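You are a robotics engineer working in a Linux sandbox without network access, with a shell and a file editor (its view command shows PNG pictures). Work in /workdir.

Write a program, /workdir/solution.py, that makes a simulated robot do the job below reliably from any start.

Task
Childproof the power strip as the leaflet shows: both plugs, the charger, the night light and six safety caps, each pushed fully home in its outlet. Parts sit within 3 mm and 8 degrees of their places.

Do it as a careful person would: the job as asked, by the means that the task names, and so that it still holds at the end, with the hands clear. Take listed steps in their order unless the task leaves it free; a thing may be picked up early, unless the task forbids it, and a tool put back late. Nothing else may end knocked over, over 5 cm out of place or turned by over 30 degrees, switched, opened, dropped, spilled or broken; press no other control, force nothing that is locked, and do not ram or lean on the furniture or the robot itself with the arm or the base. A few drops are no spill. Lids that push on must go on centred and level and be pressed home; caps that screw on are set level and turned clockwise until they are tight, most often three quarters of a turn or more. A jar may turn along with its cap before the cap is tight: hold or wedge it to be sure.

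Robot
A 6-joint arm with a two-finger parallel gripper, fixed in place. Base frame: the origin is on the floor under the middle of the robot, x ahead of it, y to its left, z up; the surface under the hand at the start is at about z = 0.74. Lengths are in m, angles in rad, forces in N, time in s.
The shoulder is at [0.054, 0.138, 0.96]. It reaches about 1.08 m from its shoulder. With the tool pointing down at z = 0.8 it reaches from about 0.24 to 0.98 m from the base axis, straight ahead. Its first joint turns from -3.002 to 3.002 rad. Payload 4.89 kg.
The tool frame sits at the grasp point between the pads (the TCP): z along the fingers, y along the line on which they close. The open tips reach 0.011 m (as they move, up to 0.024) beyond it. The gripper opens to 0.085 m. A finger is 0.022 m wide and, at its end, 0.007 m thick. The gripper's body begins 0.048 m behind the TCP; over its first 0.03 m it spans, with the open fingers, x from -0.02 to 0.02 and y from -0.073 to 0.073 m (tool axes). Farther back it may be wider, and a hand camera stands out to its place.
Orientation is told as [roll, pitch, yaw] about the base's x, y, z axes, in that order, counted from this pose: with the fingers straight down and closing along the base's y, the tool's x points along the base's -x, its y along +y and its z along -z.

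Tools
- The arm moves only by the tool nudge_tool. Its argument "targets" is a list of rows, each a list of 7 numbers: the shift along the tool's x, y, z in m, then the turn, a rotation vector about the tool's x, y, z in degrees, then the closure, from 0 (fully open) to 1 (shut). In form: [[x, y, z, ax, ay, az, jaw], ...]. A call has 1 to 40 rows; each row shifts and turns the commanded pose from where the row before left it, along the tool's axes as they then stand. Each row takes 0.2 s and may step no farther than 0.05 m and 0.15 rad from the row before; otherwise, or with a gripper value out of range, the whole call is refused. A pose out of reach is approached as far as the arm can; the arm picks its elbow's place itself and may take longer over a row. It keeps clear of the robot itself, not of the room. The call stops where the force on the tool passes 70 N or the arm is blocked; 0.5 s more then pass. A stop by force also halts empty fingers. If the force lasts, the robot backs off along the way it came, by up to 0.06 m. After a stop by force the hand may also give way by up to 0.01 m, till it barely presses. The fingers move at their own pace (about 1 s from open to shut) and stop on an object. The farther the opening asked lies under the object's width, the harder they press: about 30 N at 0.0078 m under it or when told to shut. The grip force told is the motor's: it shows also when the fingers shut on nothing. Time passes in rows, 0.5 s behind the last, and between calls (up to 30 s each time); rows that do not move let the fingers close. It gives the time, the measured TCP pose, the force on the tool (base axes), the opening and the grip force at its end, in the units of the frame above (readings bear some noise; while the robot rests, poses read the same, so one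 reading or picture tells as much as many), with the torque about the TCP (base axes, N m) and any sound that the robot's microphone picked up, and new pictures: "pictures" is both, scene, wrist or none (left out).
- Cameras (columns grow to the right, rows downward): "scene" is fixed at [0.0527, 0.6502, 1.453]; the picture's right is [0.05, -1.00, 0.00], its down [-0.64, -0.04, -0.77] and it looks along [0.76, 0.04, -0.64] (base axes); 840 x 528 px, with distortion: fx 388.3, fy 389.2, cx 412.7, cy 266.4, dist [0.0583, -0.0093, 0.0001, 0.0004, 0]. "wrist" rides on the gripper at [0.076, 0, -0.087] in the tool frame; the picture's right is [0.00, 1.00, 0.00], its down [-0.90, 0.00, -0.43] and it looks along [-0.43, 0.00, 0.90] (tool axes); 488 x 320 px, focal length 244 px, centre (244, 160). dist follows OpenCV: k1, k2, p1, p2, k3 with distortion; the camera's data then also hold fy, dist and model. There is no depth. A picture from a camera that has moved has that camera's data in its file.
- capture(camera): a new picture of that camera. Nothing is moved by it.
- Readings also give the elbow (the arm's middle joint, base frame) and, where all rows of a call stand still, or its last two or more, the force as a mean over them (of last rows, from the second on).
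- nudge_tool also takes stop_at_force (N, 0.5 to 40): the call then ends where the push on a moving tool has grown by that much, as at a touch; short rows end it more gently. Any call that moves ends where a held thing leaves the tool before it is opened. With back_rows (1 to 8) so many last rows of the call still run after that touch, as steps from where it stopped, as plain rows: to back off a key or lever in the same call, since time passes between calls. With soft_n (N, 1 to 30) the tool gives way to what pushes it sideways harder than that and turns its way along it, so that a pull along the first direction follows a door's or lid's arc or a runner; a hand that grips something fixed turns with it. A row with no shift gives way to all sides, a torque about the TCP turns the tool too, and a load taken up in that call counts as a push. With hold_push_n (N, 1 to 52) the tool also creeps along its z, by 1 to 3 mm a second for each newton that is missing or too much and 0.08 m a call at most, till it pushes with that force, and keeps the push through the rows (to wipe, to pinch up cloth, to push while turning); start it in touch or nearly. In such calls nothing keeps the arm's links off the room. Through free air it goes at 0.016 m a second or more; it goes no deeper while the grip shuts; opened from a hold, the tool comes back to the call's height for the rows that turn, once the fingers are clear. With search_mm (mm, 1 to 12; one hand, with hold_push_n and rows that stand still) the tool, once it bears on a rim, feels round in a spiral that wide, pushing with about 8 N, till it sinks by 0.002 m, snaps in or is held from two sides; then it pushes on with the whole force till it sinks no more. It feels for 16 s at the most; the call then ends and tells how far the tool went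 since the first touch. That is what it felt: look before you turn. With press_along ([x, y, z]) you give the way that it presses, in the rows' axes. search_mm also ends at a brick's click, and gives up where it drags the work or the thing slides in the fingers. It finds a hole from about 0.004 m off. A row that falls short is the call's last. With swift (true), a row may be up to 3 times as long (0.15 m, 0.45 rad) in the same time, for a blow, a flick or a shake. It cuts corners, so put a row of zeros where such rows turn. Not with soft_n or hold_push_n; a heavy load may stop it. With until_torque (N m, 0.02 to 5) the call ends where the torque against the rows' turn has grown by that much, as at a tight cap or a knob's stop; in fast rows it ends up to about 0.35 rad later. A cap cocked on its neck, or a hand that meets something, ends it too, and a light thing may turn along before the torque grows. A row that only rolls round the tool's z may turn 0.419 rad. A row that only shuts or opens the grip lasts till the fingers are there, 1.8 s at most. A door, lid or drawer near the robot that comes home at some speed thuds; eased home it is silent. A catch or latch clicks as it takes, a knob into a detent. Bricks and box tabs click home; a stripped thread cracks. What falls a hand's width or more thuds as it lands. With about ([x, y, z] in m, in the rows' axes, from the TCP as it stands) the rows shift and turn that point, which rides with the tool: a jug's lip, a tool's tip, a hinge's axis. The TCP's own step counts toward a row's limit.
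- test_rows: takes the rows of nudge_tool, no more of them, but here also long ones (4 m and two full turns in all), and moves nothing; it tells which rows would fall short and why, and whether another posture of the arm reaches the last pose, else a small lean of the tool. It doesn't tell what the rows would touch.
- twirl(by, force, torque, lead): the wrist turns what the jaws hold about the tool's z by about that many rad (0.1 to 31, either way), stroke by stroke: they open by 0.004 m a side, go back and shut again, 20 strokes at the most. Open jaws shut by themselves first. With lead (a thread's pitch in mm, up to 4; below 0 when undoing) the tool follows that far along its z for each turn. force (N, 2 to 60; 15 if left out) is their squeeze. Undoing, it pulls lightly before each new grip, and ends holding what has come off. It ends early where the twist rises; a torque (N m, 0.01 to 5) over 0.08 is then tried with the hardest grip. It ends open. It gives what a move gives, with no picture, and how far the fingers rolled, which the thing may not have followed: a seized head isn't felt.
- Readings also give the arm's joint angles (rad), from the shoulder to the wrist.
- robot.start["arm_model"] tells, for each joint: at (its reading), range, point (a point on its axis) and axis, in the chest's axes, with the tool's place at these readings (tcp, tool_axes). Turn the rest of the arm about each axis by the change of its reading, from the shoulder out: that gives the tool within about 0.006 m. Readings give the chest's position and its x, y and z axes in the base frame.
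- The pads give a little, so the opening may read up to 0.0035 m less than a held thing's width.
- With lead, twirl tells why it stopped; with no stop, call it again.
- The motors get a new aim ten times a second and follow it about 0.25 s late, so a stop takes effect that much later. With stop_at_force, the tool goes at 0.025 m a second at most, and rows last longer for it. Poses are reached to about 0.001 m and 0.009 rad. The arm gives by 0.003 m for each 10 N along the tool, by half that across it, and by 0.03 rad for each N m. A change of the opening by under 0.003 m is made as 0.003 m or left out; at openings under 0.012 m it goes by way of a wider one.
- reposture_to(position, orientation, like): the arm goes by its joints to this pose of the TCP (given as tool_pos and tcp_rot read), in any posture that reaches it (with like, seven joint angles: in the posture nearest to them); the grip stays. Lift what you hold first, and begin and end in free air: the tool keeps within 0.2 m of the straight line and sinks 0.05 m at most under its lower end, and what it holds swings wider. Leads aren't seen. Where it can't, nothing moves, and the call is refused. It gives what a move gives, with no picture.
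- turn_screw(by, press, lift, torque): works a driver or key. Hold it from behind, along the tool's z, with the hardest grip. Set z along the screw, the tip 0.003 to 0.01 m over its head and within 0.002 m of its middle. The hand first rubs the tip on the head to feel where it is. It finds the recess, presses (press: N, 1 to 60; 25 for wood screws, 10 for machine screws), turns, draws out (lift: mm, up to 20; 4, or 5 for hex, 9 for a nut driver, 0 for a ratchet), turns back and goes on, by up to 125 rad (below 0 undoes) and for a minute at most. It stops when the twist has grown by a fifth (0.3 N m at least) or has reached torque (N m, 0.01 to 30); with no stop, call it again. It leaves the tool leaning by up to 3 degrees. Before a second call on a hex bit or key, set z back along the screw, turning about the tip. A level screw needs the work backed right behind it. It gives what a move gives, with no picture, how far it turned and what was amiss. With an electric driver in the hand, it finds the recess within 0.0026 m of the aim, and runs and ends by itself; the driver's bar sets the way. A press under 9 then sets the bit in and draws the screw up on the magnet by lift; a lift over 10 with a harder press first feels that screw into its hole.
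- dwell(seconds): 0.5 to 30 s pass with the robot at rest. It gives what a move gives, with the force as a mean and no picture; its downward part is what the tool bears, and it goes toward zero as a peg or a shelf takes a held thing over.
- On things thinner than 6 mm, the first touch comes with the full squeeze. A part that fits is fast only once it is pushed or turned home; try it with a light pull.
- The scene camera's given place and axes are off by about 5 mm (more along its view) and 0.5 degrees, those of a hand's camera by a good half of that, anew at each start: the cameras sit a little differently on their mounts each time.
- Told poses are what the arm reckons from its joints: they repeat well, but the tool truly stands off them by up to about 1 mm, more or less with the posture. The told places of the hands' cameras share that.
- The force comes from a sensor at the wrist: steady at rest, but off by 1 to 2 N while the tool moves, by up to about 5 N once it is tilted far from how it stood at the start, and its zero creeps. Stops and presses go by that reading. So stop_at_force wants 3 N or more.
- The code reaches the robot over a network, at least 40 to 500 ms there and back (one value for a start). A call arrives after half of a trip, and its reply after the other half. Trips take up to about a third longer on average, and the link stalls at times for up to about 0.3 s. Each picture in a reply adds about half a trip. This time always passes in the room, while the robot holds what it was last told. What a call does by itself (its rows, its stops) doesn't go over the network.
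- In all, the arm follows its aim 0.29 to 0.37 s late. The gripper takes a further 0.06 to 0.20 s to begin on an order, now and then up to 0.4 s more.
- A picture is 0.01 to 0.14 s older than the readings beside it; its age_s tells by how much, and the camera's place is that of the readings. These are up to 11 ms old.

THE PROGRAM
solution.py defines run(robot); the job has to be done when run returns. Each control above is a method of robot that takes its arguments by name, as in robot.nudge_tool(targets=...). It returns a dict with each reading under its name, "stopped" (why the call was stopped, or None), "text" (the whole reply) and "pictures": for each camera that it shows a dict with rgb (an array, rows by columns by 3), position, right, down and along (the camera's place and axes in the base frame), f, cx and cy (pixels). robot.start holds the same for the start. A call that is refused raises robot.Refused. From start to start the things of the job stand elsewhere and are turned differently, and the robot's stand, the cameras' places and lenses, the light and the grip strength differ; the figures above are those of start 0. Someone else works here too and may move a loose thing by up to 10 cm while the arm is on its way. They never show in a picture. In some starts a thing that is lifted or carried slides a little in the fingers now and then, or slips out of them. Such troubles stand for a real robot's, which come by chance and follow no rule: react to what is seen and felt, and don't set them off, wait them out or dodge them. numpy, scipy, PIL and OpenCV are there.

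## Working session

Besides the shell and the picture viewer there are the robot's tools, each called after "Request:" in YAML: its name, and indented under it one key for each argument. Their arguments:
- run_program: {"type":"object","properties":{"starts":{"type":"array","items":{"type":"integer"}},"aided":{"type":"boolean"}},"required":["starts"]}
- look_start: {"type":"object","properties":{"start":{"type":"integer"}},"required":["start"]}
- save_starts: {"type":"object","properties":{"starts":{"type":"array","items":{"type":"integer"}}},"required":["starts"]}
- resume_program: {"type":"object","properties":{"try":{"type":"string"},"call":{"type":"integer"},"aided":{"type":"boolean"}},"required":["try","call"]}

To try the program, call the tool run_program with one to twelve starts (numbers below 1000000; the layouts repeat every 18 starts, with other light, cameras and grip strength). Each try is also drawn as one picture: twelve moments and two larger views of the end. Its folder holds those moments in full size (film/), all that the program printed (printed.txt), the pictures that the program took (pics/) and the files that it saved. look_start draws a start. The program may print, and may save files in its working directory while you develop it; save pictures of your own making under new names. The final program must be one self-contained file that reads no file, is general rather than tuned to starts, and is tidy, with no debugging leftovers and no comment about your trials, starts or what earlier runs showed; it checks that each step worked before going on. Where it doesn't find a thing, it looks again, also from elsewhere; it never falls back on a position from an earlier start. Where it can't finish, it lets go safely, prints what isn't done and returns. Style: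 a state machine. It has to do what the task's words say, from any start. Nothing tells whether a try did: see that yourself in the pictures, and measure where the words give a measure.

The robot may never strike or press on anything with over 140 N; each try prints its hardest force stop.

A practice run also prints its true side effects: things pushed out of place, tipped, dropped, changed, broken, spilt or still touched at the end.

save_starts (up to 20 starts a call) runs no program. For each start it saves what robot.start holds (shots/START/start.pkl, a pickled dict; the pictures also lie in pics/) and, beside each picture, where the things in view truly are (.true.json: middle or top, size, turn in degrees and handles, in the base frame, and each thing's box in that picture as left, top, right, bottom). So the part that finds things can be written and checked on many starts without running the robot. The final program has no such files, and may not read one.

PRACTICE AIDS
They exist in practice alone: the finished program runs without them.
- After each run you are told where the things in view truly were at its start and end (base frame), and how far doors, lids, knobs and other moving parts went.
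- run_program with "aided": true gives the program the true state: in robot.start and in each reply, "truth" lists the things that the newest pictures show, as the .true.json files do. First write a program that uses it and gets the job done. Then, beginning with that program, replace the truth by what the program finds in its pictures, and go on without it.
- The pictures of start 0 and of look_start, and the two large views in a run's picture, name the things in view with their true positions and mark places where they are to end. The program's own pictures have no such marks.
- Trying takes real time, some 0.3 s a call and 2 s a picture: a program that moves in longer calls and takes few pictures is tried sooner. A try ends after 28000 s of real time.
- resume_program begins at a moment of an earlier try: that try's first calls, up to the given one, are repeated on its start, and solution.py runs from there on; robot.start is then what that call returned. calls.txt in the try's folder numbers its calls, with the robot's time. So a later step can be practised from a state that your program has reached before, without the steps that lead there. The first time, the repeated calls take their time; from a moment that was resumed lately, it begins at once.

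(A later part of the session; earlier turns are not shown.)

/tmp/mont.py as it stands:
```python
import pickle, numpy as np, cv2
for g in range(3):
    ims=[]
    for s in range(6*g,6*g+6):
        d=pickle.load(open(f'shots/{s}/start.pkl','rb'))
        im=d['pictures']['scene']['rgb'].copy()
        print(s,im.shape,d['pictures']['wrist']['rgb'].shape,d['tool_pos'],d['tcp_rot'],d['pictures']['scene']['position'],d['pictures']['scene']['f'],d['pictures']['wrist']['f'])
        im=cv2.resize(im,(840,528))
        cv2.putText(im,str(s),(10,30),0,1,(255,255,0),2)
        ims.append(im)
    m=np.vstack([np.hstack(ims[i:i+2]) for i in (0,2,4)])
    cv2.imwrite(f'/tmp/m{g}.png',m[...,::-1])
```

```bash
cd /workdir && ls && wc -l src/*.py && cat src/d_view.py
```

```text
__pycache__
dev
mk.sh
pics
runs
shots
solution.py
src
start0
   90 src/a_geometry.py
   60 src/b_kin.py
  121 src/c_shapes.py
  244 src/d_view.py
  183 src/e_fit.py
   87 src/f_arm.py
  118 src/g_space.py
  215 src/h_world.py
  302 src/i_grips.py
  491 src/k_job.py
 1911 total


# ---------------------------------------------------------------------------------------------- pictures

def soft(x):
    return np.clip(0.5 + x, 0, 1)


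def disc(radius):
    return cv2.getStructuringElement(cv2.MORPH_ELLIPSE, (2 * radius + 1, 2 * radius + 1))


def sample(image, pixels, outside=None):
    pixels = np.asarray(pixels, np.float32)
    border = cv2.BORDER_REPLICATE if outside is None else cv2.BORDER_CONSTANT
    return cv2.remap(image, pixels[..., 0], pixels[..., 1], cv2.INTER_LINEAR, borderMode=border, borderValue=outside or 0)


def paint(mask, pixels, value=1):
    hull = cv2.convexHull(np.clip(pixels * 8, -3e4, 3e4).astype(np.int32))
    cv2.fillConvexPoly(mask, hull, value, cv2.LINE_8, 3)


@dataclass
class Mount:
    """What is learnt about a camera: its error on its mount and its colour cast."""
    error: np.ndarray = field(default_factory=lambda: np.eye(4))
    gain: np.ndarray = field(default_factory=lambda: np.ones(3, np.float32))


class View:
    """A picture with its camera; for the hand camera also the tool's pose and opening."""

    def __init__(self, picture, mount, tool=None, width=None):
        self.raw, self.mount, self.tool, self.width = np.asarray(picture["rgb"]), mount, tool, width
        axes = np.array([picture["right"], picture["down"], picture["along"]]).T
        self.told = pose(Rotation.from_matrix(axes).as_matrix(), picture["position"])
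        self.focal = np.array([picture["f"], picture.get("fy", picture["f"])])
        self.centre = np.array([picture["cx"], picture["cy"]]) - 0.5
        self.lens = np.asarray(picture.get("dist", (0, 0)))[:2]
        self.shape = self.raw.shape[:2]
        self.refresh()

    def refresh(self):
        self.pose = self.told @ self.mount.error
        self.eye = self.pose[:3, 3]
        self.rgb = self.raw.astype(np.float32) * self.mount.gain
        self.maps, self.vague = None, {}  # vague: for a colour, the pixels that tell neither for nor against it
        self.hidden = self.unknown = np.zeros(self.shape, bool)

    def blind(self, colour):
        """The pixels where this colour doesn't tell of a loose part."""
        return self.unknown if colour in ("white", "black") else self.hidden

    def project(self, points, camera=None):
        camera = self.pose if camera is None else camera
        c = (np.asarray(points) - camera[:3, 3]) @ camera[:3, :3]
        n = c[..., :2] / np.maximum(c[..., 2:], 1e-3)
        r2 = np.minimum(np.sum(n * n, -1, keepdims=True), 2.5)
        return n * (1 + self.lens[0] * r2 + self.lens[1] * r2 * r2) * self.focal + self.centre

    def rays(self, pixels):
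        seen = n = (np.asarray(pixels, float) - self.centre) / self.focal
        for _ in range(4):
            r2 = np.sum(n * n, -1, keepdims=True)
            n = seen / (1 + self.lens[0] * r2 + self.lens[1] * r2 * r2)
        return unit(np.concatenate([n, np.ones_like(n[..., :1])], -1) @ self.pose[:3, :3].T)

    def at_height(self, pixels, z):
        d = self.rays(pixels)
        return self.eye + d * (z - self.eye[2]) / np.minimum(d[..., 2:], -1e-3)

    def scale(self, point):
        """Pixels for each metre at this point."""
        return self.focal[0] / max((point - self.eye) @ self.pose[:3, 2], 1e-3)

    def contains(self, pixels, margin=0):
        return np.all((pixels >= margin) & (pixels <= np.array(self.shape[::-1]) - 1 - margin), -1)

    def cover(self, pieces, T, grow=0):
        """The pixels that these pieces take up."""
        mask = np.zeros(self.shape, np.uint8)
        for piece in pieces:
            points = apply(T, piece.skin)
            depth = (points - self.eye) @ self.pose[:3, 2]
            near = depth < 0.01
            if near.all():
                continue
            if near.any():
                s = ((depth[~near, None] - 0.01) / (depth[~near, None] - depth[near]))[..., None]
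                cut = points[~near, None] * (1 - s) + points[near] * s
                points = np.vstack([points[~near], cut.reshape(-1, 3)])
            paint(mask, self.project(points))
        return (cv2.dilate(mask, disc(grow)) if grow else mask) > 0

    def colour(self, name):
        """For each pixel, from 0 to 1, how well it has the named colour."""
        if self.maps is None:
            rgb = cv2.GaussianBlur(self.rgb, (0, 0), 0.7)
            red, green, blue = np.moveaxis(np.log(rgb + 6), -1, 0)
            a, b, light = red - green, green - blue, rgb.mean(2)
            wood = soft((a + b - 0.36) / 0.1) * soft((0.48 - a) / 0.1) * soft((0.72 - b) / 0.1) * soft((a - 0.05) / 0.1)
            wood *= soft((b - 0.12) / 0.1)
            small = cv2.resize(np.dstack([wood * light, wood]), None, fx=0.125, fy=0.125, interpolation=cv2.INTER_AREA)
            near, far = (cv2.GaussianBlur(small, (0, 0), s) for s in (3, 15))
            level = near + 0.05 * far + np.float32([1e-3 * np.median(light), 1e-3])
            level = light / cv2.resize(level[..., 0] / level[..., 1], self.shape[::-1])
            plain = soft((0.33 - a - b) / 0.1) * soft((0.25 - np.abs(a)) / 0.1) * soft((0.28 - np.abs(b)) / 0.1)
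            yellow = soft((b - 0.78) / 0.2)
            self.maps = {
                "wood": wood * soft((level - 0.3) / 0.1), "plain": plain, "light": light, "level": level, "warmth": a + b,
                "white": plain * soft((level - 0.66) / 0.15),
                "black": np.maximum(plain * soft((0.85 - level) / 0.15), soft((0.4 - level) / 0.1) * soft((0.45 - np.abs(a)) / 0.1)),
                "yellow": yellow * soft((0.36 - a) / 0.1), "brass": soft((b - 0.66) / 0.2),
                "teal": soft((-a - 0.35) / 0.3) * soft((b + 0.2) / 0.1),
                "blue": soft((-a - 0.25) / 0.2) * soft((-b - 0.22) / 0.1),
                "pink": soft((a - b - 0.4) / 0.3) * soft((0.02 - b) / 0.1),
                "red": soft((a - 0.7) / 0.2) * soft((b + 0.1) / 0.1),
                "hand": self.cover(finger_pieces(self.width), self.tool, 3) if self.tool is not None else np.zeros(self.shape, bool)}
        return self.maps[name]


def plane_grid(frame, u_range, v_range, step):
    """Points on the frame's xy plane; rows run along v and columns along u."""
    u, v = np.meshgrid(np.arange(u_range[0], u_range[1] + step / 2, step), np.arange(v_range[0], v_range[1] + step / 2, step))
    return apply(frame, np.stack([u, v, 0 * u], -1))


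def peak(score):
    """Column, row (between pixels) and height of a score map's highest point."""
    _, best, _, (x, y) = cv2.minMaxLoc(score)
    if not (0 < x < score.shape[1] - 1 and 0 < y < score.shape[0] - 1):
        return np.array([x, y], float), 0.0
    offset = [(a - c) / (2 * (a - 2 * b + c) - 1e-9) for a, b, c in (score[y, x - 1:x + 2], score[y - 1:y + 2, x])]
    return np.array([x, y]) + offset, best


# -------------------------------------------------------------------------------------------- the strip
# Its frame lies on its top: x (u) points along it to the switch and y (v) across it to the back row.

STRIP_HEIGHT = 0.032
STRIP_BODY = Piece((18, 0, -16), (324, 120, 32), 3)
STRIP_SWITCH = Piece((161, 0, 2), (22, 30, 6))
STRIP_TABS = [Piece((u, 0, -29), (24, 24, 6)) for u in (-154, 190)]
OUTLETS = {(row, column): np.array([(column - 2) * 0.056, v, 0.0])
           for row, v in (("front", -0.029), ("back", 0.029)) for column in range(5)}
FACE = Piece((0, -2.6, 0), (36.3, 33.5, 16), 8)
HOLES = [Piece((-6.35, 0, 0), (2.6, 7.7, 2)), Piece((6.35, 0, 0), (2.6, 7.7, 2)), Piece((0, -11.9, 0), (4.7, 4.7, 4.7), 2.35)]


def outlet_pattern(points, pixel):
    """The brightness of an empty outlet at these points of its own frame."""
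    face = soft(-FACE.distance(points) / pixel)
    hole = np.max([soft(-h.distance(points) / pixel) for h in HOLES], 0)
    return (0.48 + 0.52 * face - 0.9 * hole).astype(np.float32)


def find_strip(view, top, around=(0.4, 0.0), span=1.0):
    """The strip's frame from one picture, by its ten white faces and its red switch; None if it isn't there."""
    step = 0.004
    grid = plane_grid(pose(p=(*around[:2], top)), (-span, span), (-span, span), step)
    pixels = view.project(grid)
    bright = np.log(view.colour("light") + 10).astype(np.float32)
    flat = sample(bright, pixels)
    plain = sample(view.colour("plain"), pixels, 0.0)
    local = plane_grid(np.eye(4), (-0.152, 0.152), (-0.152, 0.152), step)
    best = (0.5, None)
    for yaw in np.arange(0, 180, 3) * DEG:
        p = local @ turn(Z * yaw)
        body = ((np.abs(p[..., 0]) < 0.14) & (np.abs(p[..., 1]) < 0.056)).astype(np.float32)
        cell = np.stack([(p[..., 0] + 0.028) % 0.056 - 0.028, np.abs(p[..., 1]) - 0.029 - 0.0026, p[..., 2]], -1)
        pattern = soft(-FACE.distance(cell) / step).astype(np.float32)
        pattern = (pattern - (pattern * body).sum() / body.sum()) * body
        mean, square, share = (cv2.filter2D(image, -1, body / body.sum()) for image in (flat, flat * flat, plain))
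        score = cv2.filter2D(flat, -1, pattern / np.sqrt((pattern ** 2).sum() * body.sum()))
        score *= soft((share - 0.7) / 0.3) / np.sqrt(np.maximum(square - mean * mean, 0) + 0.01)
        (x, y), height = peak(score)
        if height > best[0]:
            best = (height, pose(turn(Z * yaw), grid[0, 0] + step * np.array([x, y, 0])))
    if best[1] is None:
        return None
    ends = [turned(best[1], Z * a) for a in (0, np.pi)]
    red = [sample(view.colour("red"), view.project(plane_grid(T, (0.14, 0.185), (-0.025, 0.025), 0.002)), 0.0).mean() for T in ends]
    if max(red) < 0.03:
        return None
    frame = ends[int(np.argmax(red))]
    return shifted(frame, 0.0026 * frame[:3, 1])


def find_outlet(view, strip, place, reach):
    """Where the picture shows this outlet's middle, and how like an empty outlet it looks there (to 1)."""
    frame, step = strip @ pose(p=place), 0.0005
    inner = plane_grid(np.eye(4), (-0.022, 0.022), (-0.0235, 0.0185), step)
    own = view.project(apply(frame, inner[::6, ::6]))
    if not view.contains(own, 2).all() or sample(view.colour("hand").astype(np.float32), own).any():
        return None, 0.0
    pixels = view.project(plane_grid(frame, (-0.022 - reach, 0.022 + reach), (-0.0235 - reach, 0.0185 + reach), step))
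    pattern = cv2.GaussianBlur(outlet_pattern(inner, step), (0, 0), 0.7 / view.scale(frame[:3, 3]) / step)
    shift, score = peak(cv2.matchTemplate(sample(view.rgb.mean(2), pixels), pattern, cv2.TM_CCOEFF_NORMED))
    return view.project(apply(frame, [*(shift * step - reach), 0])), score


def outlet_sightings(views, strip, reach):
    found = [(view, place, *find_outlet(view, strip, place, reach)) for view in views for place in OUTLETS.values()]
    return [(view, place, pixel) for view, place, pixel, score in found if score > 0.8]


def calibrate(views, strip, mount, top, doubt):
    """Fit the strip's frame and the hand camera's mount to the outlets seen; gives the frame and the misfit in pixels.

    The strip's top is known to lie at the height top, give or take doubt.
    """
    misfit = np.inf
    for reach in (0.02, 0.004):
        seen = outlet_sightings(views, strip, reach)
        if len(seen) < 6:
            return strip, np.inf

        def unpack(x, start=strip):
            return pose(turn(x[3:6]), x[:3]), shifted(turned(start, Z * x[9]), x[6:9])

        def residual(x, seen=seen):
            error, frame = unpack(x)
            off = [view.project(apply(frame, place), view.told @ error) - pixel for view, place, pixel in seen]
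            return np.r_[np.ravel(off), x[:3] / 0.008, x[3:6] / 0.012, np.full(9, (frame[2, 3] - top) / doubt / 3)]

        first = np.r_[mount.error[:3, 3], rotvec(mount.error), np.zeros(4)]
        fit = least_squares(residual, first, loss="soft_l1", f_scale=0.7, x_scale=0.001)
        mount.error, strip = unpack(fit.x)
        misfit = np.sqrt(np.mean(fit.fun[:2 * len(seen)] ** 2))
        for view in views:
            view.refresh()
    return strip, misfit


def balance_white(views, strip, mount):
    """Take the camera's colour cast from the outlets' faces."""
    spots = apply(strip, [place + [u, 0.008, 0] for place in OUTLETS.values() for u in (-0.012, 0, 0.012)])
    colours = []
    for view in views:
        pixels = view.project(spots)
        colours += list(sample(view.raw, pixels[None])[0][view.contains(pixels, 2)])
    red, green, blue = np.median(np.array(colours) / np.mean(colours, 1, keepdims=True).clip(1), 0)
    mount.gain = np.float32([1.02 / red, 1.005 / green, 0.975 / blue])
```

```bash
cd /workdir && cat src/k_job.py
```

```text
# ----------------------------------------------------------------------------------------------- the job

TABLE_HEIGHT = 0.74
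OVERVIEW = [(0, -0.04), (-0.3, -0.17), (-0.33, 0.12), (0, 0.1), (0.33, 0.1), (0.3, -0.17), (0, -0.2)]
OUTSKIRTS = [(-0.5, -0.3), (-0.5, 0.15), (-0.15, 0.15), (0.15, 0.15), (0.5, 0.1), (0.5, -0.3), (0, -0.35)]
BEHIND = 0.1  # a plug is led along this line behind the strip
MOST_SETBACKS = 10
State = enum.Enum("State", "FIND_STRIP SURVEY CALIBRATE CHOOSE SEARCH LOCATE PLAN PICK PUT_DOWN LEAD RIGHT CARRY INSERT PRESS "
                           "RECOVER LOOK_ROUND INSPECT PARK DONE")


class Job:
    """Each state is a method of the same name, which gives the next state or raises Trouble."""

    def __init__(self, robot):
        self.arm, self.kinematics = Arm(robot), Kinematics(robot.start)
        self.first_scene = View(robot.start["pictures"]["scene"], Mount())
        self.world = self.outlet = self.part = self.plan_in_hand = None
        self.setbacks = {outlet: 0 for outlet in [None, *OUTLETS]}
        self.views, self.calibrated = [], False
        self.trail = []  # where the held part was picked, and led
        self.mishap = None  # where the hand was when a step went wrong
        self.disturbed = set()  # outlets whose parts may have been knocked
        self.searches = self.stagings = self.inspections = 0

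    def run(self):
        state = State.FIND_STRIP
        for _ in range(1500):
            try:
                state = getattr(self, state.name.lower())()
            except Trouble as trouble:
                print(f"{state.name.lower()}: {trouble}")
                self.setbacks[self.outlet] += 1
                self.mishap = self.arm.tool[:3, 3]
                state = State.DONE if state is State.PARK else State.PARK if self.setbacks[None] > MOST_SETBACKS else State.RECOVER
            if state is State.DONE:
                break
        missing = [f"{kind} in the {row} row, outlet {column + 1}" for (row, column), kind in LEAFLET
                   if self.world is None or (row, column) not in self.world.home]
        print("Not done: " + "; ".join(missing) if missing else "All ten outlets are filled as the leaflet shows.")

    # ------------------------------------------------------------------------------- moving and looking

    @property
    def kind(self):
        return dict(LEAFLET)[self.outlet]

    def go(self, goals):
        """Go to the first of these tool poses to which there is a way."""
        arm, held = self.arm, self.arm.hold is not None
        space = self.world.space(without=self.part if held else None)
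        load = apply(arm.hold, corners_of(self.kind)) if held else None
        for goal in goals[:12]:
            way = space.way(arm.aim, goal, arm.width if held else arm.opening, load)
            if way:
                return arm.travel(way)
        raise NoWay("there is no clear way")

    def set_fingers(self, opening):
        """Set the empty fingers to this opening, where they have the room for it."""
        arm, space = self.arm, self.world.space()
        if abs(opening - arm.opening) < 0.003:
            return
        if min(space.clearance(arm.aim, width)[1][0] for width in (opening, arm.opening)) < 0.012 or arm.aim[2, 3] < self.world.floor + 0.05:
            self.go([space.over(arm.aim, self.world.floor + height) for height in (0.125, 0.16, 0.1, 0.2)])
        arm.set_opening(opening)

    def picture(self):
        view = self.arm.picture()
        self.world.read_colours(view)
        return view

    def look(self, target, distance, cost):
        self.set_fingers(Arm.OPEN)
        self.go(self.world.space().viewpoints(target, distance, self.arm.aim, cost))
        return self.arm.picture()

    def look_down(self, spots, distance=0.42):
        """Pictures from high over these spots, given along and across the strip; those out of reach are left out."""
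        strip, views = self.world.strip, []

        def cost(sight, axes):
            return 5 * (1 + sight[:, 2]) + 0.8 * np.linalg.norm(unit(axes[:, :, 1] * [1, 1, 0]) + strip[:3, 0], axis=1)

        for u, v in spots:
            with contextlib.suppress(NoWay):
                views.append(self.look(apply(strip, [u, v, -STRIP_HEIGHT]), distance, cost))
        return views

    def look_closely(self, target, earlier=(), distance=0.185):
        """A picture from near by, from a side that the earlier ones weren't taken from."""
        def cost(sight, axes):
            alike = [np.clip(55 * DEG - np.arccos(np.clip(sight @ unit(target - view.eye), -1, 1)), 0, 2) for view in earlier]
            return 3 * np.abs(sight[:, 2] + 0.85) + 2.5 * np.sum(alike, 0)

        view = self.look(target, distance, cost)
        self.world.read_colours(view)
        return view

    def fingertip_poses(self, point, opening, yaws):
        """Tool poses that bring an edge of the finger tips to this point from above, the best first."""
        space, poses = self.world.space(), []
        for yaw, pitch, side in itertools.product(yaws, range(5, 41, 5), (-1, 1)):
            T = pose(tool_axes(yaw, side * pitch * DEG))
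            poses.append(shifted(T, point - lowest_tip(T, opening)))
        poses = np.array(poses)
        room, gap = np.min([space.clearance(pose(p=Z * rise) @ poses, opening) for rise in (0.003, 0.02)], 0)
        travel = np.abs(self.kinematics.solve(poses)[0] - self.kinematics.solve(self.arm.aim)[0]).max(1)
        cost = 3 * lean_of(poses) + 0.1 * travel + 4 * np.clip(0.1 - room, 0, 1)
        return [poses[i] for i in np.argsort(cost) if room[i] > 0.01 and gap[i] > 0.0005]

    def touch(self, point, opening, yaws=np.arange(24) * 15 * DEG, coming=0.0):
        """Set the finger tips down on what should lie at this point; gives how much higher it lies.

        They may come with a wider opening, which they keep until they are just over it.
        """
        self.set_fingers(max(coming, opening))
        self.go([shifted(T, Z * 0.014) for T in self.fingertip_poses(point, opening, yaws)])
        self.arm.set_opening(opening)
        self.arm.settle()
        if not self.arm.feel_down(0.02, 4):
            raise Trouble("the finger tips met nothing")
        return self.tips_over(point)

    def tips_over(self, point):
        return lowest_tip(self.arm.tool, self.arm.width)[2] - point[2]

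    def holding(self):
        return self.arm.hold is not None and self.arm.width > self.plan_in_hand.grip.width - 0.006

    def let_go(self):
        """Open a little and draw the fingers back."""
        arm = self.arm
        arm.set_opening(min(max(arm.width + SPARE, self.plan_in_hand.grip.opening), Arm.OPEN))
        arm.hold = None
        arm.travel(between(arm.aim, backed(arm.aim), 0.01))

    def lift(self):
        """Draw the held part straight up, out of any slots that its blades are in."""
        arm = self.arm
        arm.follow(between(arm.aim, shifted(arm.aim, Z * 0.035), 0.005), stop_at_force=40)
        if arm.stopped or not self.holding():
            self.let_go()
            raise Trouble(f"the {self.kind} can't be lifted")

    def seated(self, outlet, kind, view):
        """Whether the picture shows this kind of part upright in the outlet."""
        seat = self.world.seat(outlet)
        if find_outlet(view, self.world.strip, OUTLETS[outlet], 0.003)[1] > 0.9:
            return False
        tops = apply(seat, [[x, y, top_of(kind) - 0.002] for x in (-0.008, 0.008) for y in (-0.003, 0.003)])
        return sample(view.colour(SHAPES[kind][0].colour), view.project(tops)[None], 0.0).mean() > 0.4

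    # ------------------------------------------------------------------------------------ getting ready

    def find_strip(self):
        top = TABLE_HEIGHT + STRIP_HEIGHT
        strip = find_strip(self.first_scene if self.setbacks[None] == 0 else self.arm.scene(), top)
        high = Space(self.kinematics, TABLE_HEIGHT, [(Piece((0, 0, 0), (4000, 4000, 600)), pose(p=Z * TABLE_HEIGHT))])
        for angle in np.array([0, 35, 70, -35, -70]) * DEG:
            if strip is None:
                way = high.way(self.arm.aim, pose(tool_axes(angle + np.pi, 0), 0.62 * heading(angle) + Z * (top + 0.36)), Arm.OPEN)
                if way:
                    self.arm.travel(way)
                    strip = find_strip(self.arm.picture(), top)
        if strip is None:
            raise Trouble("the power strip isn't to be seen")
        self.world = World(self.kinematics, strip)
        return State.SURVEY

    def survey(self):
        world, mount = self.world, self.arm.mount
        self.views = self.look_down(OVERVIEW)
        found = (find_strip(view, world.strip[2, 3], world.strip[:3, 3], 0.3) for view in self.views)
        strip, misfit = next((strip for strip in found if strip is not None), None), np.inf
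        if strip is not None:
            strip, misfit = calibrate(self.views, strip, mount, world.strip[2, 3], 0.01)
        if misfit > 1.5:
            self.world = None
            raise Trouble("the hand camera doesn't show the outlets where they should be")
        world.strip = strip
        balance_white(self.views, strip, mount)
        for view in self.views:
            view.refresh()
        world.map_table(self.views)
        world.spot_parts(self.views)
        return State.CALIBRATE

    def calibrate(self):
        """Feel how high the strip's top lies, and fit the camera's mount to near pictures from all round."""
        world, views = self.world, list(self.views)
        for angle in np.arange(4) * np.pi / 2 + bearing(world.strip[:3, 0]):
            def cost(sight, axes, angle=angle):
                return np.linalg.norm(axes[:, :, 1] - heading(angle), axis=1) + 3 * np.abs(sight[:, 2] + 0.9)

            views.append(self.look(world.strip[:3, 3], 0.2, cost))
        point = apply(world.strip, [-0.028, 0, 0])
        top = point[2] + self.touch(point, 0.0)
        self.arm.shift(Z * 0.02)
        world.strip, misfit = calibrate(views, world.strip, self.arm.mount, top, 0.0001)
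        if misfit > 1.5 or abs(top - point[2]) > 0.006:
            raise Trouble("touch and pictures don't agree on the strip")
        self.calibrated = True
        return State.CHOOSE

    # ------------------------------------------------------------------------------- one part after another

    def choose(self):
        world = self.world
        outlet = next((o for o, _ in LEAFLET if o not in world.home and self.setbacks[o] <= MOST_SETBACKS), None)
        if outlet != self.outlet:
            self.outlet, self.searches, self.stagings = outlet, 0, 0
        if outlet is None:
            return State.INSPECT
        parts = [part for part in world.loose if part.kind == self.kind]
        if not parts or min(part.setbacks for part in parts) > 2 + self.searches:
            return State.SEARCH
        seat = world.seat(outlet)[:3, 3]
        self.part = min(parts, key=lambda part: 0.3 * part.setbacks + 2 * max(0.8 - part.share, 0) - 1.5 * world.on_strip(part)
                        + np.linalg.norm(part.place - seat))
        return State.LOCATE

    def search(self):
        self.searches += 1
        self.world.spot_parts(self.look_down(OVERVIEW if self.searches % 2 else OUTSKIRTS))
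        if self.searches > 2 and not any(part.kind == self.kind for part in self.world.loose):
            self.setbacks[self.outlet] += 2
            raise Trouble(f"no {self.kind} is to be seen")
        return State.CHOOSE

    def locate(self):
        """Make out how the part lies.  White or black on the strip can't be made out; then only its place is sought."""
        world, part, views = self.world, self.part, []
        part.pose = None
        views.append(self.look_closely(part.place))
        for least in (0.6, 0.5, 0.4):
            views.append(self.look_closely(part.place, views))
            blends_in = world.on_strip(part) and MARKS[part.kind][0] in ("white", "black")
            if blends_in and len(views) < 4:
                continue
            world.spot_parts(views, part.place)
            if part not in world.loose:
                return State.CHOOSE
            if not blends_in and part.setbacks % 5 != 4:
                levels = {float(world.support(part.place, reach)) for reach in (-0.015, 0.015)}
                T, share = recognise(views, part.kind, part.place, levels)
                if share > least:
                    part.pose, part.place = T, apply(T, SHAPES[part.kind][0].centre)
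                    break
        return State.PLAN

    def plan(self):
        self.plan_in_hand = Planner(self.world, self.part, self.outlet, self.arm.aim).choose()
        if self.plan_in_hand is None or self.stagings > 15:
            raise Trouble(f"no grip is found on the {self.kind}")
        return State.PICK

    def still_there(self):
        """Whether a new picture shows the part lying as it did."""
        part, view = self.part, self.picture()
        T, share = refine([view], SHAPES[part.kind], part.pose, part.pose, level_prior(0.004, 0.1))
        across = np.linalg.norm(np.cross(apply(T, SHAPES[part.kind][0].centre) - part.place, unit(part.place - view.eye)))
        return share > 0.3 and across < 0.003 and apart(T, part.pose)[1] < 7 * DEG

    def pick(self):
        arm, part, plan, grip = self.arm, self.part, self.plan_in_hand, self.plan_in_hand.grip
        self.set_fingers(grip.opening)
        self.go([backed(part.pose @ grip.tool)])
        if not plan.rough and part.setbacks % 2 == 0 and not self.still_there():
            raise Trouble(f"the {part.kind} isn't where it was")
        arm.follow(between(arm.aim, part.pose @ grip.tool, 0.005), stop_at_force=8)
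        if arm.stopped:
            raise Trouble(f"the fingers met something on the way to the {part.kind}")
        arm.settle()
        arm.set_opening(max(grip.width - 0.011, 0.0))
        self.trail = [arm.aim]
        arm.hold = squared(inverse(arm.tool) @ part.pose, grip, part.kind) if grip.square else inverse(grip.tool)
        if not grip.width - 0.0045 < arm.width < (grip.width + 0.003 if grip.square else grip.opening - 0.003):
            trouble = Trouble(f"the fingers shut to {arm.width / MM:.0f} mm, which isn't the {part.kind}'s width")
            self.let_go()
            raise trouble
        if plan.rough or self.world.on_strip(part):
            self.lift()
        if not plan.final:
            return State.PUT_DOWN
        return State.LEAD if corded(part.kind) else State.CARRY

    def set_down(self, tool):
        """Lower the held part on to the table, which it should meet with the tool at this pose."""
        arm = self.arm
        under = self.world.floor - apply(tool @ arm.hold, corners_of(self.kind))[:, 2].min()
        self.go([shifted(tool, Z * (HOVER + max(under, 0)))])
        if arm.feel_down(HOVER + 0.0015, 4):
            arm.push_down(1.5, 3)
        self.part.pose, self.part.place = None, apply(arm.tool @ arm.hold, SHAPES[self.kind][0].centre)

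    def put_down(self):
        part, plan = self.part, self.plan_in_hand
        self.stagings += 1
        self.set_down(plan.goal @ inverse(self.arm.hold))
        part.tried += (plan.goal[:3, 3],)
        self.let_go()
        return State.LOCATE

    def lead_by(self, u, v):
        """Take a plug to this place along and across the strip, if the arm gets there; it leans back as far as its reach demands."""
        plan, point = self.plan_in_hand, apply(self.world.strip, [u, v, 0.06])
        T = pose((plan.goal @ plan.grip.tool)[:3, :3], point)
        upright = turned(T, unit(np.cross(T[:3, 2], -Z)) * lean_of(T))
        axis = np.cross(unit((point - self.kinematics.origin) * [1, 1, 0]), Z)
        tools = [turned(upright, axis * lean * DEG) for lean in range(20, 61, 10)]
        with contextlib.suppress(NoWay):
            self.go([T for T, room in zip(tools, self.kinematics.solve(tools)[1]) if room > 0.02])
            self.trail.append(self.arm.aim)

    def lead(self):
        """Take a plug round the end of the strip, so that its cord isn't laid over the outlets."""
        u, v, _ = apply(inverse(self.world.strip), self.arm.tool[:3, 3])
        end = STRIP_BODY.centre[0] + np.sign(OUTLETS[self.outlet][0]) * (STRIP_BODY.half[0] + 0.06)
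        if v < STRIP_BODY.half[1]:
            if abs(u) < abs(end):
                self.lead_by(end, v)
            self.lead_by(end, BEHIND)
        return State.CARRY if self.plan_in_hand.upright else State.RIGHT

    def right(self):
        """Turn a plug upright between the pads: its blades are pushed against the strip's back wall."""
        arm, plan, back = self.arm, self.plan_in_hand, self.world.strip[:3, 1]
        planner = Planner(self.world, self.part, self.outlet, arm.aim)
        for _ in range(3):
            way = planner.righting(plan.grip)
            if way is None:
                break
            _, stroke, righted, plan.goal = way
            self.go([shifted(stroke[0], 0.006 * back)])
            arm.follow(between(arm.aim, stroke[0]) + stroke[1:], stop_at_force=40)
            arm.shift(0.01 * back)
            arm.shift(0.03 * Z)
            arm.hold = inverse(righted.tool)
            self.go([shifted(plan.goal, Z * HOVER) @ righted.tool])
            T, share = fit_held_plug(self.picture(), SHAPES[self.kind], arm.tool @ arm.hold, blade_corner(righted))
            if share < 0.35 or lean_of(inverse(T) @ arm.tool) > LEAN + 22 * DEG or not self.holding():
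                break
            arm.hold = inverse(arm.tool) @ T
            plan.grip = replace(plan.grip, tool=inverse(arm.hold))
            if lean_of(plan.grip.tool) < LEAN + 9 * DEG and np.isfinite(planner.strains([plan.grip], plan.goal, "up")[0]):
                return State.CARRY
        raise Trouble(f"the {self.kind} can't be turned upright")

    def cord_in_the_way(self):
        """Bring a plug behind its outlet and look whether its cord lies there."""
        plan, strip = self.plan_in_hand, self.world.strip
        with contextlib.suppress(NoWay):
            self.go([shifted(plan.goal, Z * HOVER + back * strip[:3, 1]) @ inverse(self.arm.hold) for back in (0.05, 0.035, 0.02)])
        view = self.picture()
        cord = view.colour(SHAPES[self.kind][0].colour) * ~view.cover(SHAPES[self.kind], self.arm.tool @ self.arm.hold, 5)
        face = plane_grid(plan.goal, (-0.015, 0.015), (-0.012, 0.012), MM)
        return sample(np.float32(cord), view.project(face), 0.0).mean() > 0.03

    def draw_cord(self):
        """Draw a plug's cord out straight behind the strip, and come back."""
        device, outlet = self.world.device_for(self.outlet), OUTLETS[self.outlet]
        if device is not None:
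            u, v, _ = apply(inverse(self.world.strip), device)
            self.lead_by(u - np.sign(outlet[0]) * np.sqrt(max((CORD - 0.05) ** 2 - (v - BEHIND) ** 2, 0)), BEHIND)
            self.lead_by(outlet[0], BEHIND)

    def carry(self):
        if corded(self.kind) and (self.cord_in_the_way() or self.part.setbacks > 0):
            self.draw_cord()
        self.go([shifted(self.plan_in_hand.goal, Z * HOVER) @ inverse(self.arm.hold)])
        if not self.holding():
            raise Trouble(f"the {self.kind} has left the fingers")
        return State.INSERT

    def proud(self):
        """How far the held part stands over its seat."""
        return (self.arm.tool @ self.arm.hold)[2, 3] - self.plan_in_hand.goal[2, 3]

    def insert(self):
        arm, seat = self.arm, self.plan_in_hand.goal
        arm.follow(between(arm.aim, shifted(seat, Z * (BLADE + 2.5) * MM) @ inverse(arm.hold), 0.006), stop_at_force=6)
        arm.settle()
        arm.heard = ""
        arm.push_down(9, 3, search_mm=4)
        if self.proud() > 0.011 or not self.holding():
            raise Trouble(f"the {self.kind}'s blades don't find the slots")
        arm.push_down(22, 6)
        arm.push_down(2, 5)
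        home = "snap" in arm.heard and abs(self.proud()) < 0.003
        self.part.pose, self.part.place = seat, apply(seat, SHAPES[self.kind][0].centre)
        self.let_go()
        return self.finish_part() if home and corded(self.kind) else State.PRESS

    def press(self):
        """Press the part home with the finger tips; on a plug they stand either side of the cord."""
        arm, seat = self.arm, self.world.seat(self.outlet)
        point = apply(seat, Z * top_of(self.kind))
        if corded(self.kind):
            proud = self.touch(point, 0.013, bearing(seat[:3, 1]) + np.array([0, np.pi]), coming=0.04)
        else:
            proud = self.touch(point, 0.0)
        for force in (15, 24, 33, 42, 50):
            if proud > 0.012 or force > 33 and (proud < 0.0012 or "snap" in arm.heard):
                break
            arm.push_down(force, 5)
            if force > 24:
                arm.push_down(5, 5)
                proud = self.tips_over(point)
        if corded(self.kind):
            arm.follow([shifted(arm.aim, Z * 0.004)])
            arm.set_opening(0.03)
        arm.shift(Z * 0.02)
        if not (abs(proud) < 0.0012 or "snap" in arm.heard and abs(proud) < 0.005):
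            raise Trouble(f"the {self.kind} stands {proud / MM:.1f} mm proud")
        return self.finish_part()

    def finish_part(self):
        self.world.loose = [part for part in self.world.loose if part is not self.part]
        self.world.home[self.outlet], self.part = self.kind, None
        return State.CHOOSE

    def recover(self):
        """Put back what the hand still holds, by the way that it came, or note where it was lost."""
        arm, part = self.arm, self.part
        if self.world is None:
            return State.FIND_STRIP
        if part is None:
            return State.CHOOSE if self.calibrated else State.SURVEY
        part.setbacks += 1
        if self.holding():
            self.lift()
            while len(self.trail) > 1:
                self.go([self.trail.pop()])
            if self.trail:
                self.set_down(self.trail.pop())
            else:
                arm.feel_down(0.15, 4)
            self.let_go()
        elif arm.hold is not None:
            place = apply(arm.tool @ arm.hold, SHAPES[self.kind][0].centre)
            arm.hold, part.pose, part.place = None, None, np.r_[place[:2], self.world.support(place) + 0.015]
        return State.LOOK_ROUND

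    def look_round(self):
        """See where the part has got to, and what lies where the step went wrong."""
        world, part = self.world, self.part
        mishap = np.r_[self.mishap[:2], world.support(self.mishap) + 0.015]
        for place in [part.place] + [mishap] * int(np.linalg.norm(mishap - part.place) > 0.08):
            self.disturbed |= {outlet for outlet in world.home if np.linalg.norm(world.seat(outlet)[:3, 3] - place) < 0.07}
            views = []
            for _ in range(4):
                views.append(self.look_closely(place, views, 0.27))
            part.pose = None
            world.spot_parts(views, place)
        return State.CHOOSE

    def press_again(self, outlet):
        del self.world.home[outlet]
        self.outlet, self.part, self.arm.heard = outlet, None, ""
        return State.PRESS

    def inspect(self):
        """Feel for the parts that may have been knocked, then look at every outlet and feel for those that don't show there."""
        world = self.world
        for outlet, _ in LEAFLET:
            if outlet in self.disturbed and outlet in world.home:
                self.disturbed.remove(outlet)
                return self.press_again(outlet)
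        self.inspections += 1
        if self.inspections > 3:
            return State.PARK
        views = self.look_down([(-0.06, 0), (0.06, 0)], 0.25)
        for outlet, kind in world.home.items():
            if not any(self.seated(outlet, kind, view) for view in views):
                return self.press_again(outlet)
        return State.PARK

    def park(self):
        arm = self.arm
        if self.world is not None:
            self.set_fingers(Arm.OPEN)
            front = apply(self.world.strip, [0, -0.25, 0.22])
            self.go([pose(tool_axes(yaw), front) for yaw in bearing(-arm.aim[:3, 0]) + np.arange(8) * np.pi / 4])
        return State.DONE


def run(robot):
    Job(robot).run()
```

```bash
cd /workdir && ls runs/029_start68 runs/029_start68/pics | head -30 && cat dev/lib.py dev/dr.py dev/mont.py && cat dev/dbg.py
```

```text
runs/029_start68:
calls.txt
detail.txt
film
film.png
log.pkl
pics
printed.txt
solution.py

runs/029_start68/pics:
000_scene.json
000_scene.png
000_wrist.json
000_wrist.png
003_wrist.json
003_wrist.png
006_wrist.json
006_wrist.png
009_wrist.json
009_wrist.png
012_wrist.json
012_wrist.png
015_wrist.json
015_wrist.png
016_scene.json
016_scene.png
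019_wrist.json
019_wrist.png
022_wrist.json
import glob, pickle, sys, time, json, os
for _f in sorted(glob.glob('/workdir/src/[a-y]_*.py')): exec(compile(open(_f).read(),_f,'exec'))
np.set_printoptions(precision=4,suppress=True,linewidth=200)
def tool_of(r): return pose(Rotation.from_euler('xyz',r['tcp_rot']).as_matrix()@TOOL_DOWN,r['tool_pos'])
def S(s): return pickle.load(open(f'/workdir/shots/{s}/start.pkl','rb'))
def draw(view,pieces,T,half=50,sc=4):
    c=np.round(view.project(apply(T,pieces[0].centre))).astype(int)
    im=cv2.copyMakeBorder(view.raw,400,400,400,400,0); c=np.clip(c,-300,700)
    im=im[c[1]+400-half:c[1]+400+half,c[0]+400-half:c[0]+400+half]
    im=cv2.resize(im,None,fx=sc,fy=sc,interpolation=cv2.INTER_CUBIC)
    allp=[Piece(p.centre/MM,p.half*2/MM,p.radius/MM,p.colour) for p in pieces]
    P,n,o=outline(view,allp,T)
    for q in view.project(apply(T,P)):
        q=(q-c+half+.5)*sc-.5; cv2.circle(im,tuple(np.round(q).astype(int).tolist()),1,(255,0,0),-1)
    return im
def sheet(ims,cols,out='/tmp/a.png'):
    ims=list(ims)
    while len(ims)%cols: ims.append(np.zeros_like(ims[0]))
    cv2.imwrite(out,np.vstack([np.hstack(ims[i:i+cols]) for i in range(0,len(ims),cols)])[...,::-1])
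exec(open('/workdir/dev/lib.py').read())
NAME={'safety cap':'cap','phone charger':'charger','night light':'night light','baby monitor plug':'teal plug','sound machine plug':'pink plug'}
def load(run):
    log=pickle.load(open(f'/workdir/runs/{run}/log.pkl','rb')); m=Mount(log['error'],log['gain'])
    w=World(Kinematics(log['start']),log['strip'])
    views={n:(st,View(p,m,tool,wd)) for n,st,p,tool,wd,h in log['pics']}
    w.map_table([v for st,v in views.values() if st=='survey'][:7])
    return log,w,views
def groups(log,views,states=('look_round',)):
    out=[]; last=-9; ls=None
    for n,(st,v) in views.items():
        if st in states:
            if n-last>3 or st!=ls or (st=='look_round' and len(out[-1])>=NV): out.append([])
            out[-1].append(n); last=n; ls=st
    return out
NV=3
def loose_truth(log,w,ns):
    ts={}
    for n in ns:
        for t in log['extra'][n]['truth'] or []:
            if t['name'] in NAME:
                q=apply(inverse(w.strip),t['centre'])
                seated=t['tilt']<4 and min(np.linalg.norm(q[:2]-o[:2]) for o in OUTLETS.values())<.003 and (q[2]<.005 or t['name']!='safety cap')
                if not seated: ts[tuple(t['centre'])]=(NAME[t['name']],np.array(t['centre']),t['tilt'],q)
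    return list(ts.values())
import sys, cv2, numpy as np
# usage: mont.py out cols scale files...
out,cols,sc=sys.argv[1],int(sys.argv[2]),float(sys.argv[3])
ims=[]
for f in sys.argv[4:]:
    im=cv2.imread(f); im=cv2.resize(im,None,fx=sc,fy=sc,interpolation=cv2.INTER_CUBIC if sc>1 else cv2.INTER_AREA)
    cv2.putText(im,f.split('/')[-1][:-4],(4,14),0,0.5,(0,255,255),1); ims.append(im)
h=max(i.shape[0] for i in ims); w=max(i.shape[1] for i in ims)
ims=[cv2.copyMakeBorder(i,0,h-i.shape[0],0,w-i.shape[1],0) for i in ims]
while len(ims)%cols: ims.append(np.zeros_like(ims[0]))
cv2.imwrite(out,np.vstack([np.hstack(ims[i:i+cols]) for i in range(0,len(ims),cols)]))


# ---- dev only
import pickle as _pk, time as _t
_NAME={'safety cap':'cap','phone charger':'charger','night light':'night light','baby monitor plug':'teal plug','sound machine plug':'pink plug'}
class _Spy:
    def __init__(s,r): s.r=r; s.start=r.start; s.Refused=r.Refused; s.last=r.start; s.truth=None; s.n=0
    def nudge_tool(s,**k):
        s.last=s.r.nudge_tool(**k); s.n+=1
        if 'hold_push_n' in k or s.last.get('stopped') or s.last.get('heard') or s.state=='right' and 'stop_at_force' in k:
            j=s.job; x=s.last; T=pose(Rotation.from_euler("xyz", x["tcp_rot"]).as_matrix() @ TOOL_DOWN, x["tool_pos"]); e=''
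            if j.outlet and j.world:
                O=inverse(j.world.seat(j.outlet))
                e=('tips '+str((apply(O@T@j.arm.hold,[0,0,-.016])*1000).round(1))) if j.arm.hold is not None else 'fing '+str(((apply(O,lowest_tip(T,x['grip_width']))-Z*top_of(j.kind))*1000).round(1))
            print(f"     #{s.n} F{k.get('hold_push_n')} {e} f{x['contact_force']} w{x['grip_width']*1000:.1f} {x.get('heard') or ''} {(x.get('stopped') or '')[:90]}")
            if 'search_mm' in k: print('       ',' | '.join(l for l in x['text'].split('\n') if not any(l.startswith(w) for w in('time_s','tool_pos','tcp_rot','contact_force','moment','grip','joint','elbow','chest','truth','stopped')))[:260])
        return s.last
    def capture(s,**k):
        c=s.r.capture(**k); s.n+=1; s.truth=c.get('truth')
        if k['camera']=='wrist': s.pics.append((s.n,s.state,c["pictures"]["wrist"],s.job.arm.tool,s.job.arm.width,s.job.arm.hold)); s.extra[s.n]=dict(truth=s.truth,home=dict(s.job.world.home) if s.job.world else {},outlet=s.job.outlet,place=s.job.part and s.job.part.place)
        return c
def _mid(kind,T):
    c=corners_of(kind)
    if kind.endswith('plug'): return apply(T,[0,0,.012])
    return apply(T,(c.max(0)+c.min(0))/2)
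def run(robot):
    np.set_printoptions(suppress=True,linewidth=200)
    spy=_Spy(robot); spy.pics=[]; spy.extra={}; job=Job(spy); spy.job=job
    G=globals(); _L=[]; import builtins; _p0=builtins.print
    def _pr(*a):
        t=' '.join(map(str,a)); _L.append(t.replace('the force on the tool changed by as much as was asked','force').replace('the commanded pos',''))
        if t[0] not in ' [': _p0(f'#{spy.n}',t[:160])
    G['print']=_pr
    def wrapf(name,show):
        f=G[name]
        def g(*a,**k):
            r=f(*a,**k); show(a,r); return r
        G[name]=g
    def s_rec(a,r):
        e=''
        ts=[t for t in spy.truth or [] if _NAME.get(t['name'])==a[1]]
        if ts:
            m=_mid(a[1],r[0]); t=min(ts,key=lambda t:np.linalg.norm(m-t['centre']))
            e=f"err {((m-t['centre'])*1000).round(1)} yaw {(np.degrees(bearing(r[0][:3,0]))-t['yaw']+90)%180-90:.1f} truetilt {t['tilt']}"
        print(f"   #{spy.n} recognise {a[1]} n{len(a[0])} share {r[1]:.2f} at {r[0][:3,3].round(3)} tilt {np.degrees(np.arccos(min(r[0][2,2],1))):.1f} {e}")
    wrapf('recognise',s_rec)
    f0=G['refine']
    def ref(v,p,T,*a,**k):
        r=f0(v,p,T,*a,**k)
        if spy.state=='right' and len(a[1])==7:
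            ts=[t for t in spy.truth or [] if _NAME.get(t['name'])==job.kind]; tl=lambda A:np.degrees(np.arccos(min(1,A[2,2])))
            G_=inverse(r[0])@job.arm.tool
            print(f"     #{spy.n} righted share {r[1]:.2f} lean {np.degrees(lean_of(G_)):.1f} tip {(apply(G_,Z*tip_depth(.026))*1000).round(1)} tilt pred {tl(T):.1f} fit {tl(r[0]):.1f} ({np.degrees(np.arcsin(r[0][:3,2]@job.world.strip[:3,1])):.1f})",*[f"true {t['tilt']} err {(apply(inverse(job.world.strip),_mid(job.kind,r[0]))-apply(inverse(job.world.strip),t['centre'])).round(4)*1000}" for t in ts])
        if spy.state in('pick','carry'): print(f"     #{spy.n} refine {spy.state} share {r[1]:.2f} tips moved {np.linalg.norm(apply(r[0],[0,0,-.016])-apply(T,[0,0,-.016]))*1000:.1f} turn {np.degrees(apart(r[0],T)[1]):.1f}")
        return r
    G['refine']=ref
    wrapf('calibrate',lambda a,r: print('   calib',r[0][:3,3].round(4),round(np.degrees(bearing(r[0][:3,0])),2),round(r[1],2),(a[2].error[:3,3]*1000).round(1),round(a[3],4)))
    for st in State:
        n=st.name.lower()
        if hasattr(job,n):
            def mk(n,f):
                def g():
                    spy.state=n; t0=_t.process_time(); n0=spy.n
                    try: return f()
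                    finally:
                        x=''
                        if n in('plan','regrip') and job.plan_in_hand and job.part.pose is not None:
                            p=job.plan_in_hand; tl=lambda T:np.degrees(np.arccos(np.clip(-(T@p.grip.tool)[2,2],-1,1)))
                            x=f"final {p.final} rough {p.rough} o{p.grip.opening*1000:.0f} sq {p.grip.square} w{p.grip.width*1000:.0f} m{p.grip.merit:.2f} tilt {tl(job.part.pose):.0f}>{tl(p.goal):.0f} to {p.goal[:3,3].round(3)}"
                        if n in('pick','regrip'): x+=f"w{job.arm.width*1000:.1f} F{job.arm.squeeze}"
                        if n=='choose': x=f"{job.outlet} {job.part and (job.part.kind,job.part.place.round(3),round(float(job.part.share),2))} loose {len(job.world.loose)}"
                        print(f"[{spy.last['time_s']:.0f}s #{n0}-{spy.n} cpu{_t.process_time()-t0:.1f}] {n} {x}")
                return g
            setattr(job,n,mk(n,getattr(job,n)))
    _c0=job.cord_in_the_way
    def _c():
        r=_c0(); print(f'     #{spy.n} cord in the way {r}'); return r
    job.cord_in_the_way=_c
    if 'HOOK' in G: HOOK(job,spy)
    try: job.run()
    finally:
        w=job.world
        _pk.dump(dict(start=robot.start,pics=spy.pics,extra=spy.extra,error=job.arm.mount.error,gain=job.arm.mount.gain,strip=w and w.strip),open('log.pkl','wb'))
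        G['print']=_p0
        open('detail.txt','w').write('\n'.join(_L)+'\n')
        print('SETBACKS',sum(job.setbacks.values()),'stagings',sum('] put_down' in l for l in _L),'snaps',sum(' snap ' in l for l in _L))
```

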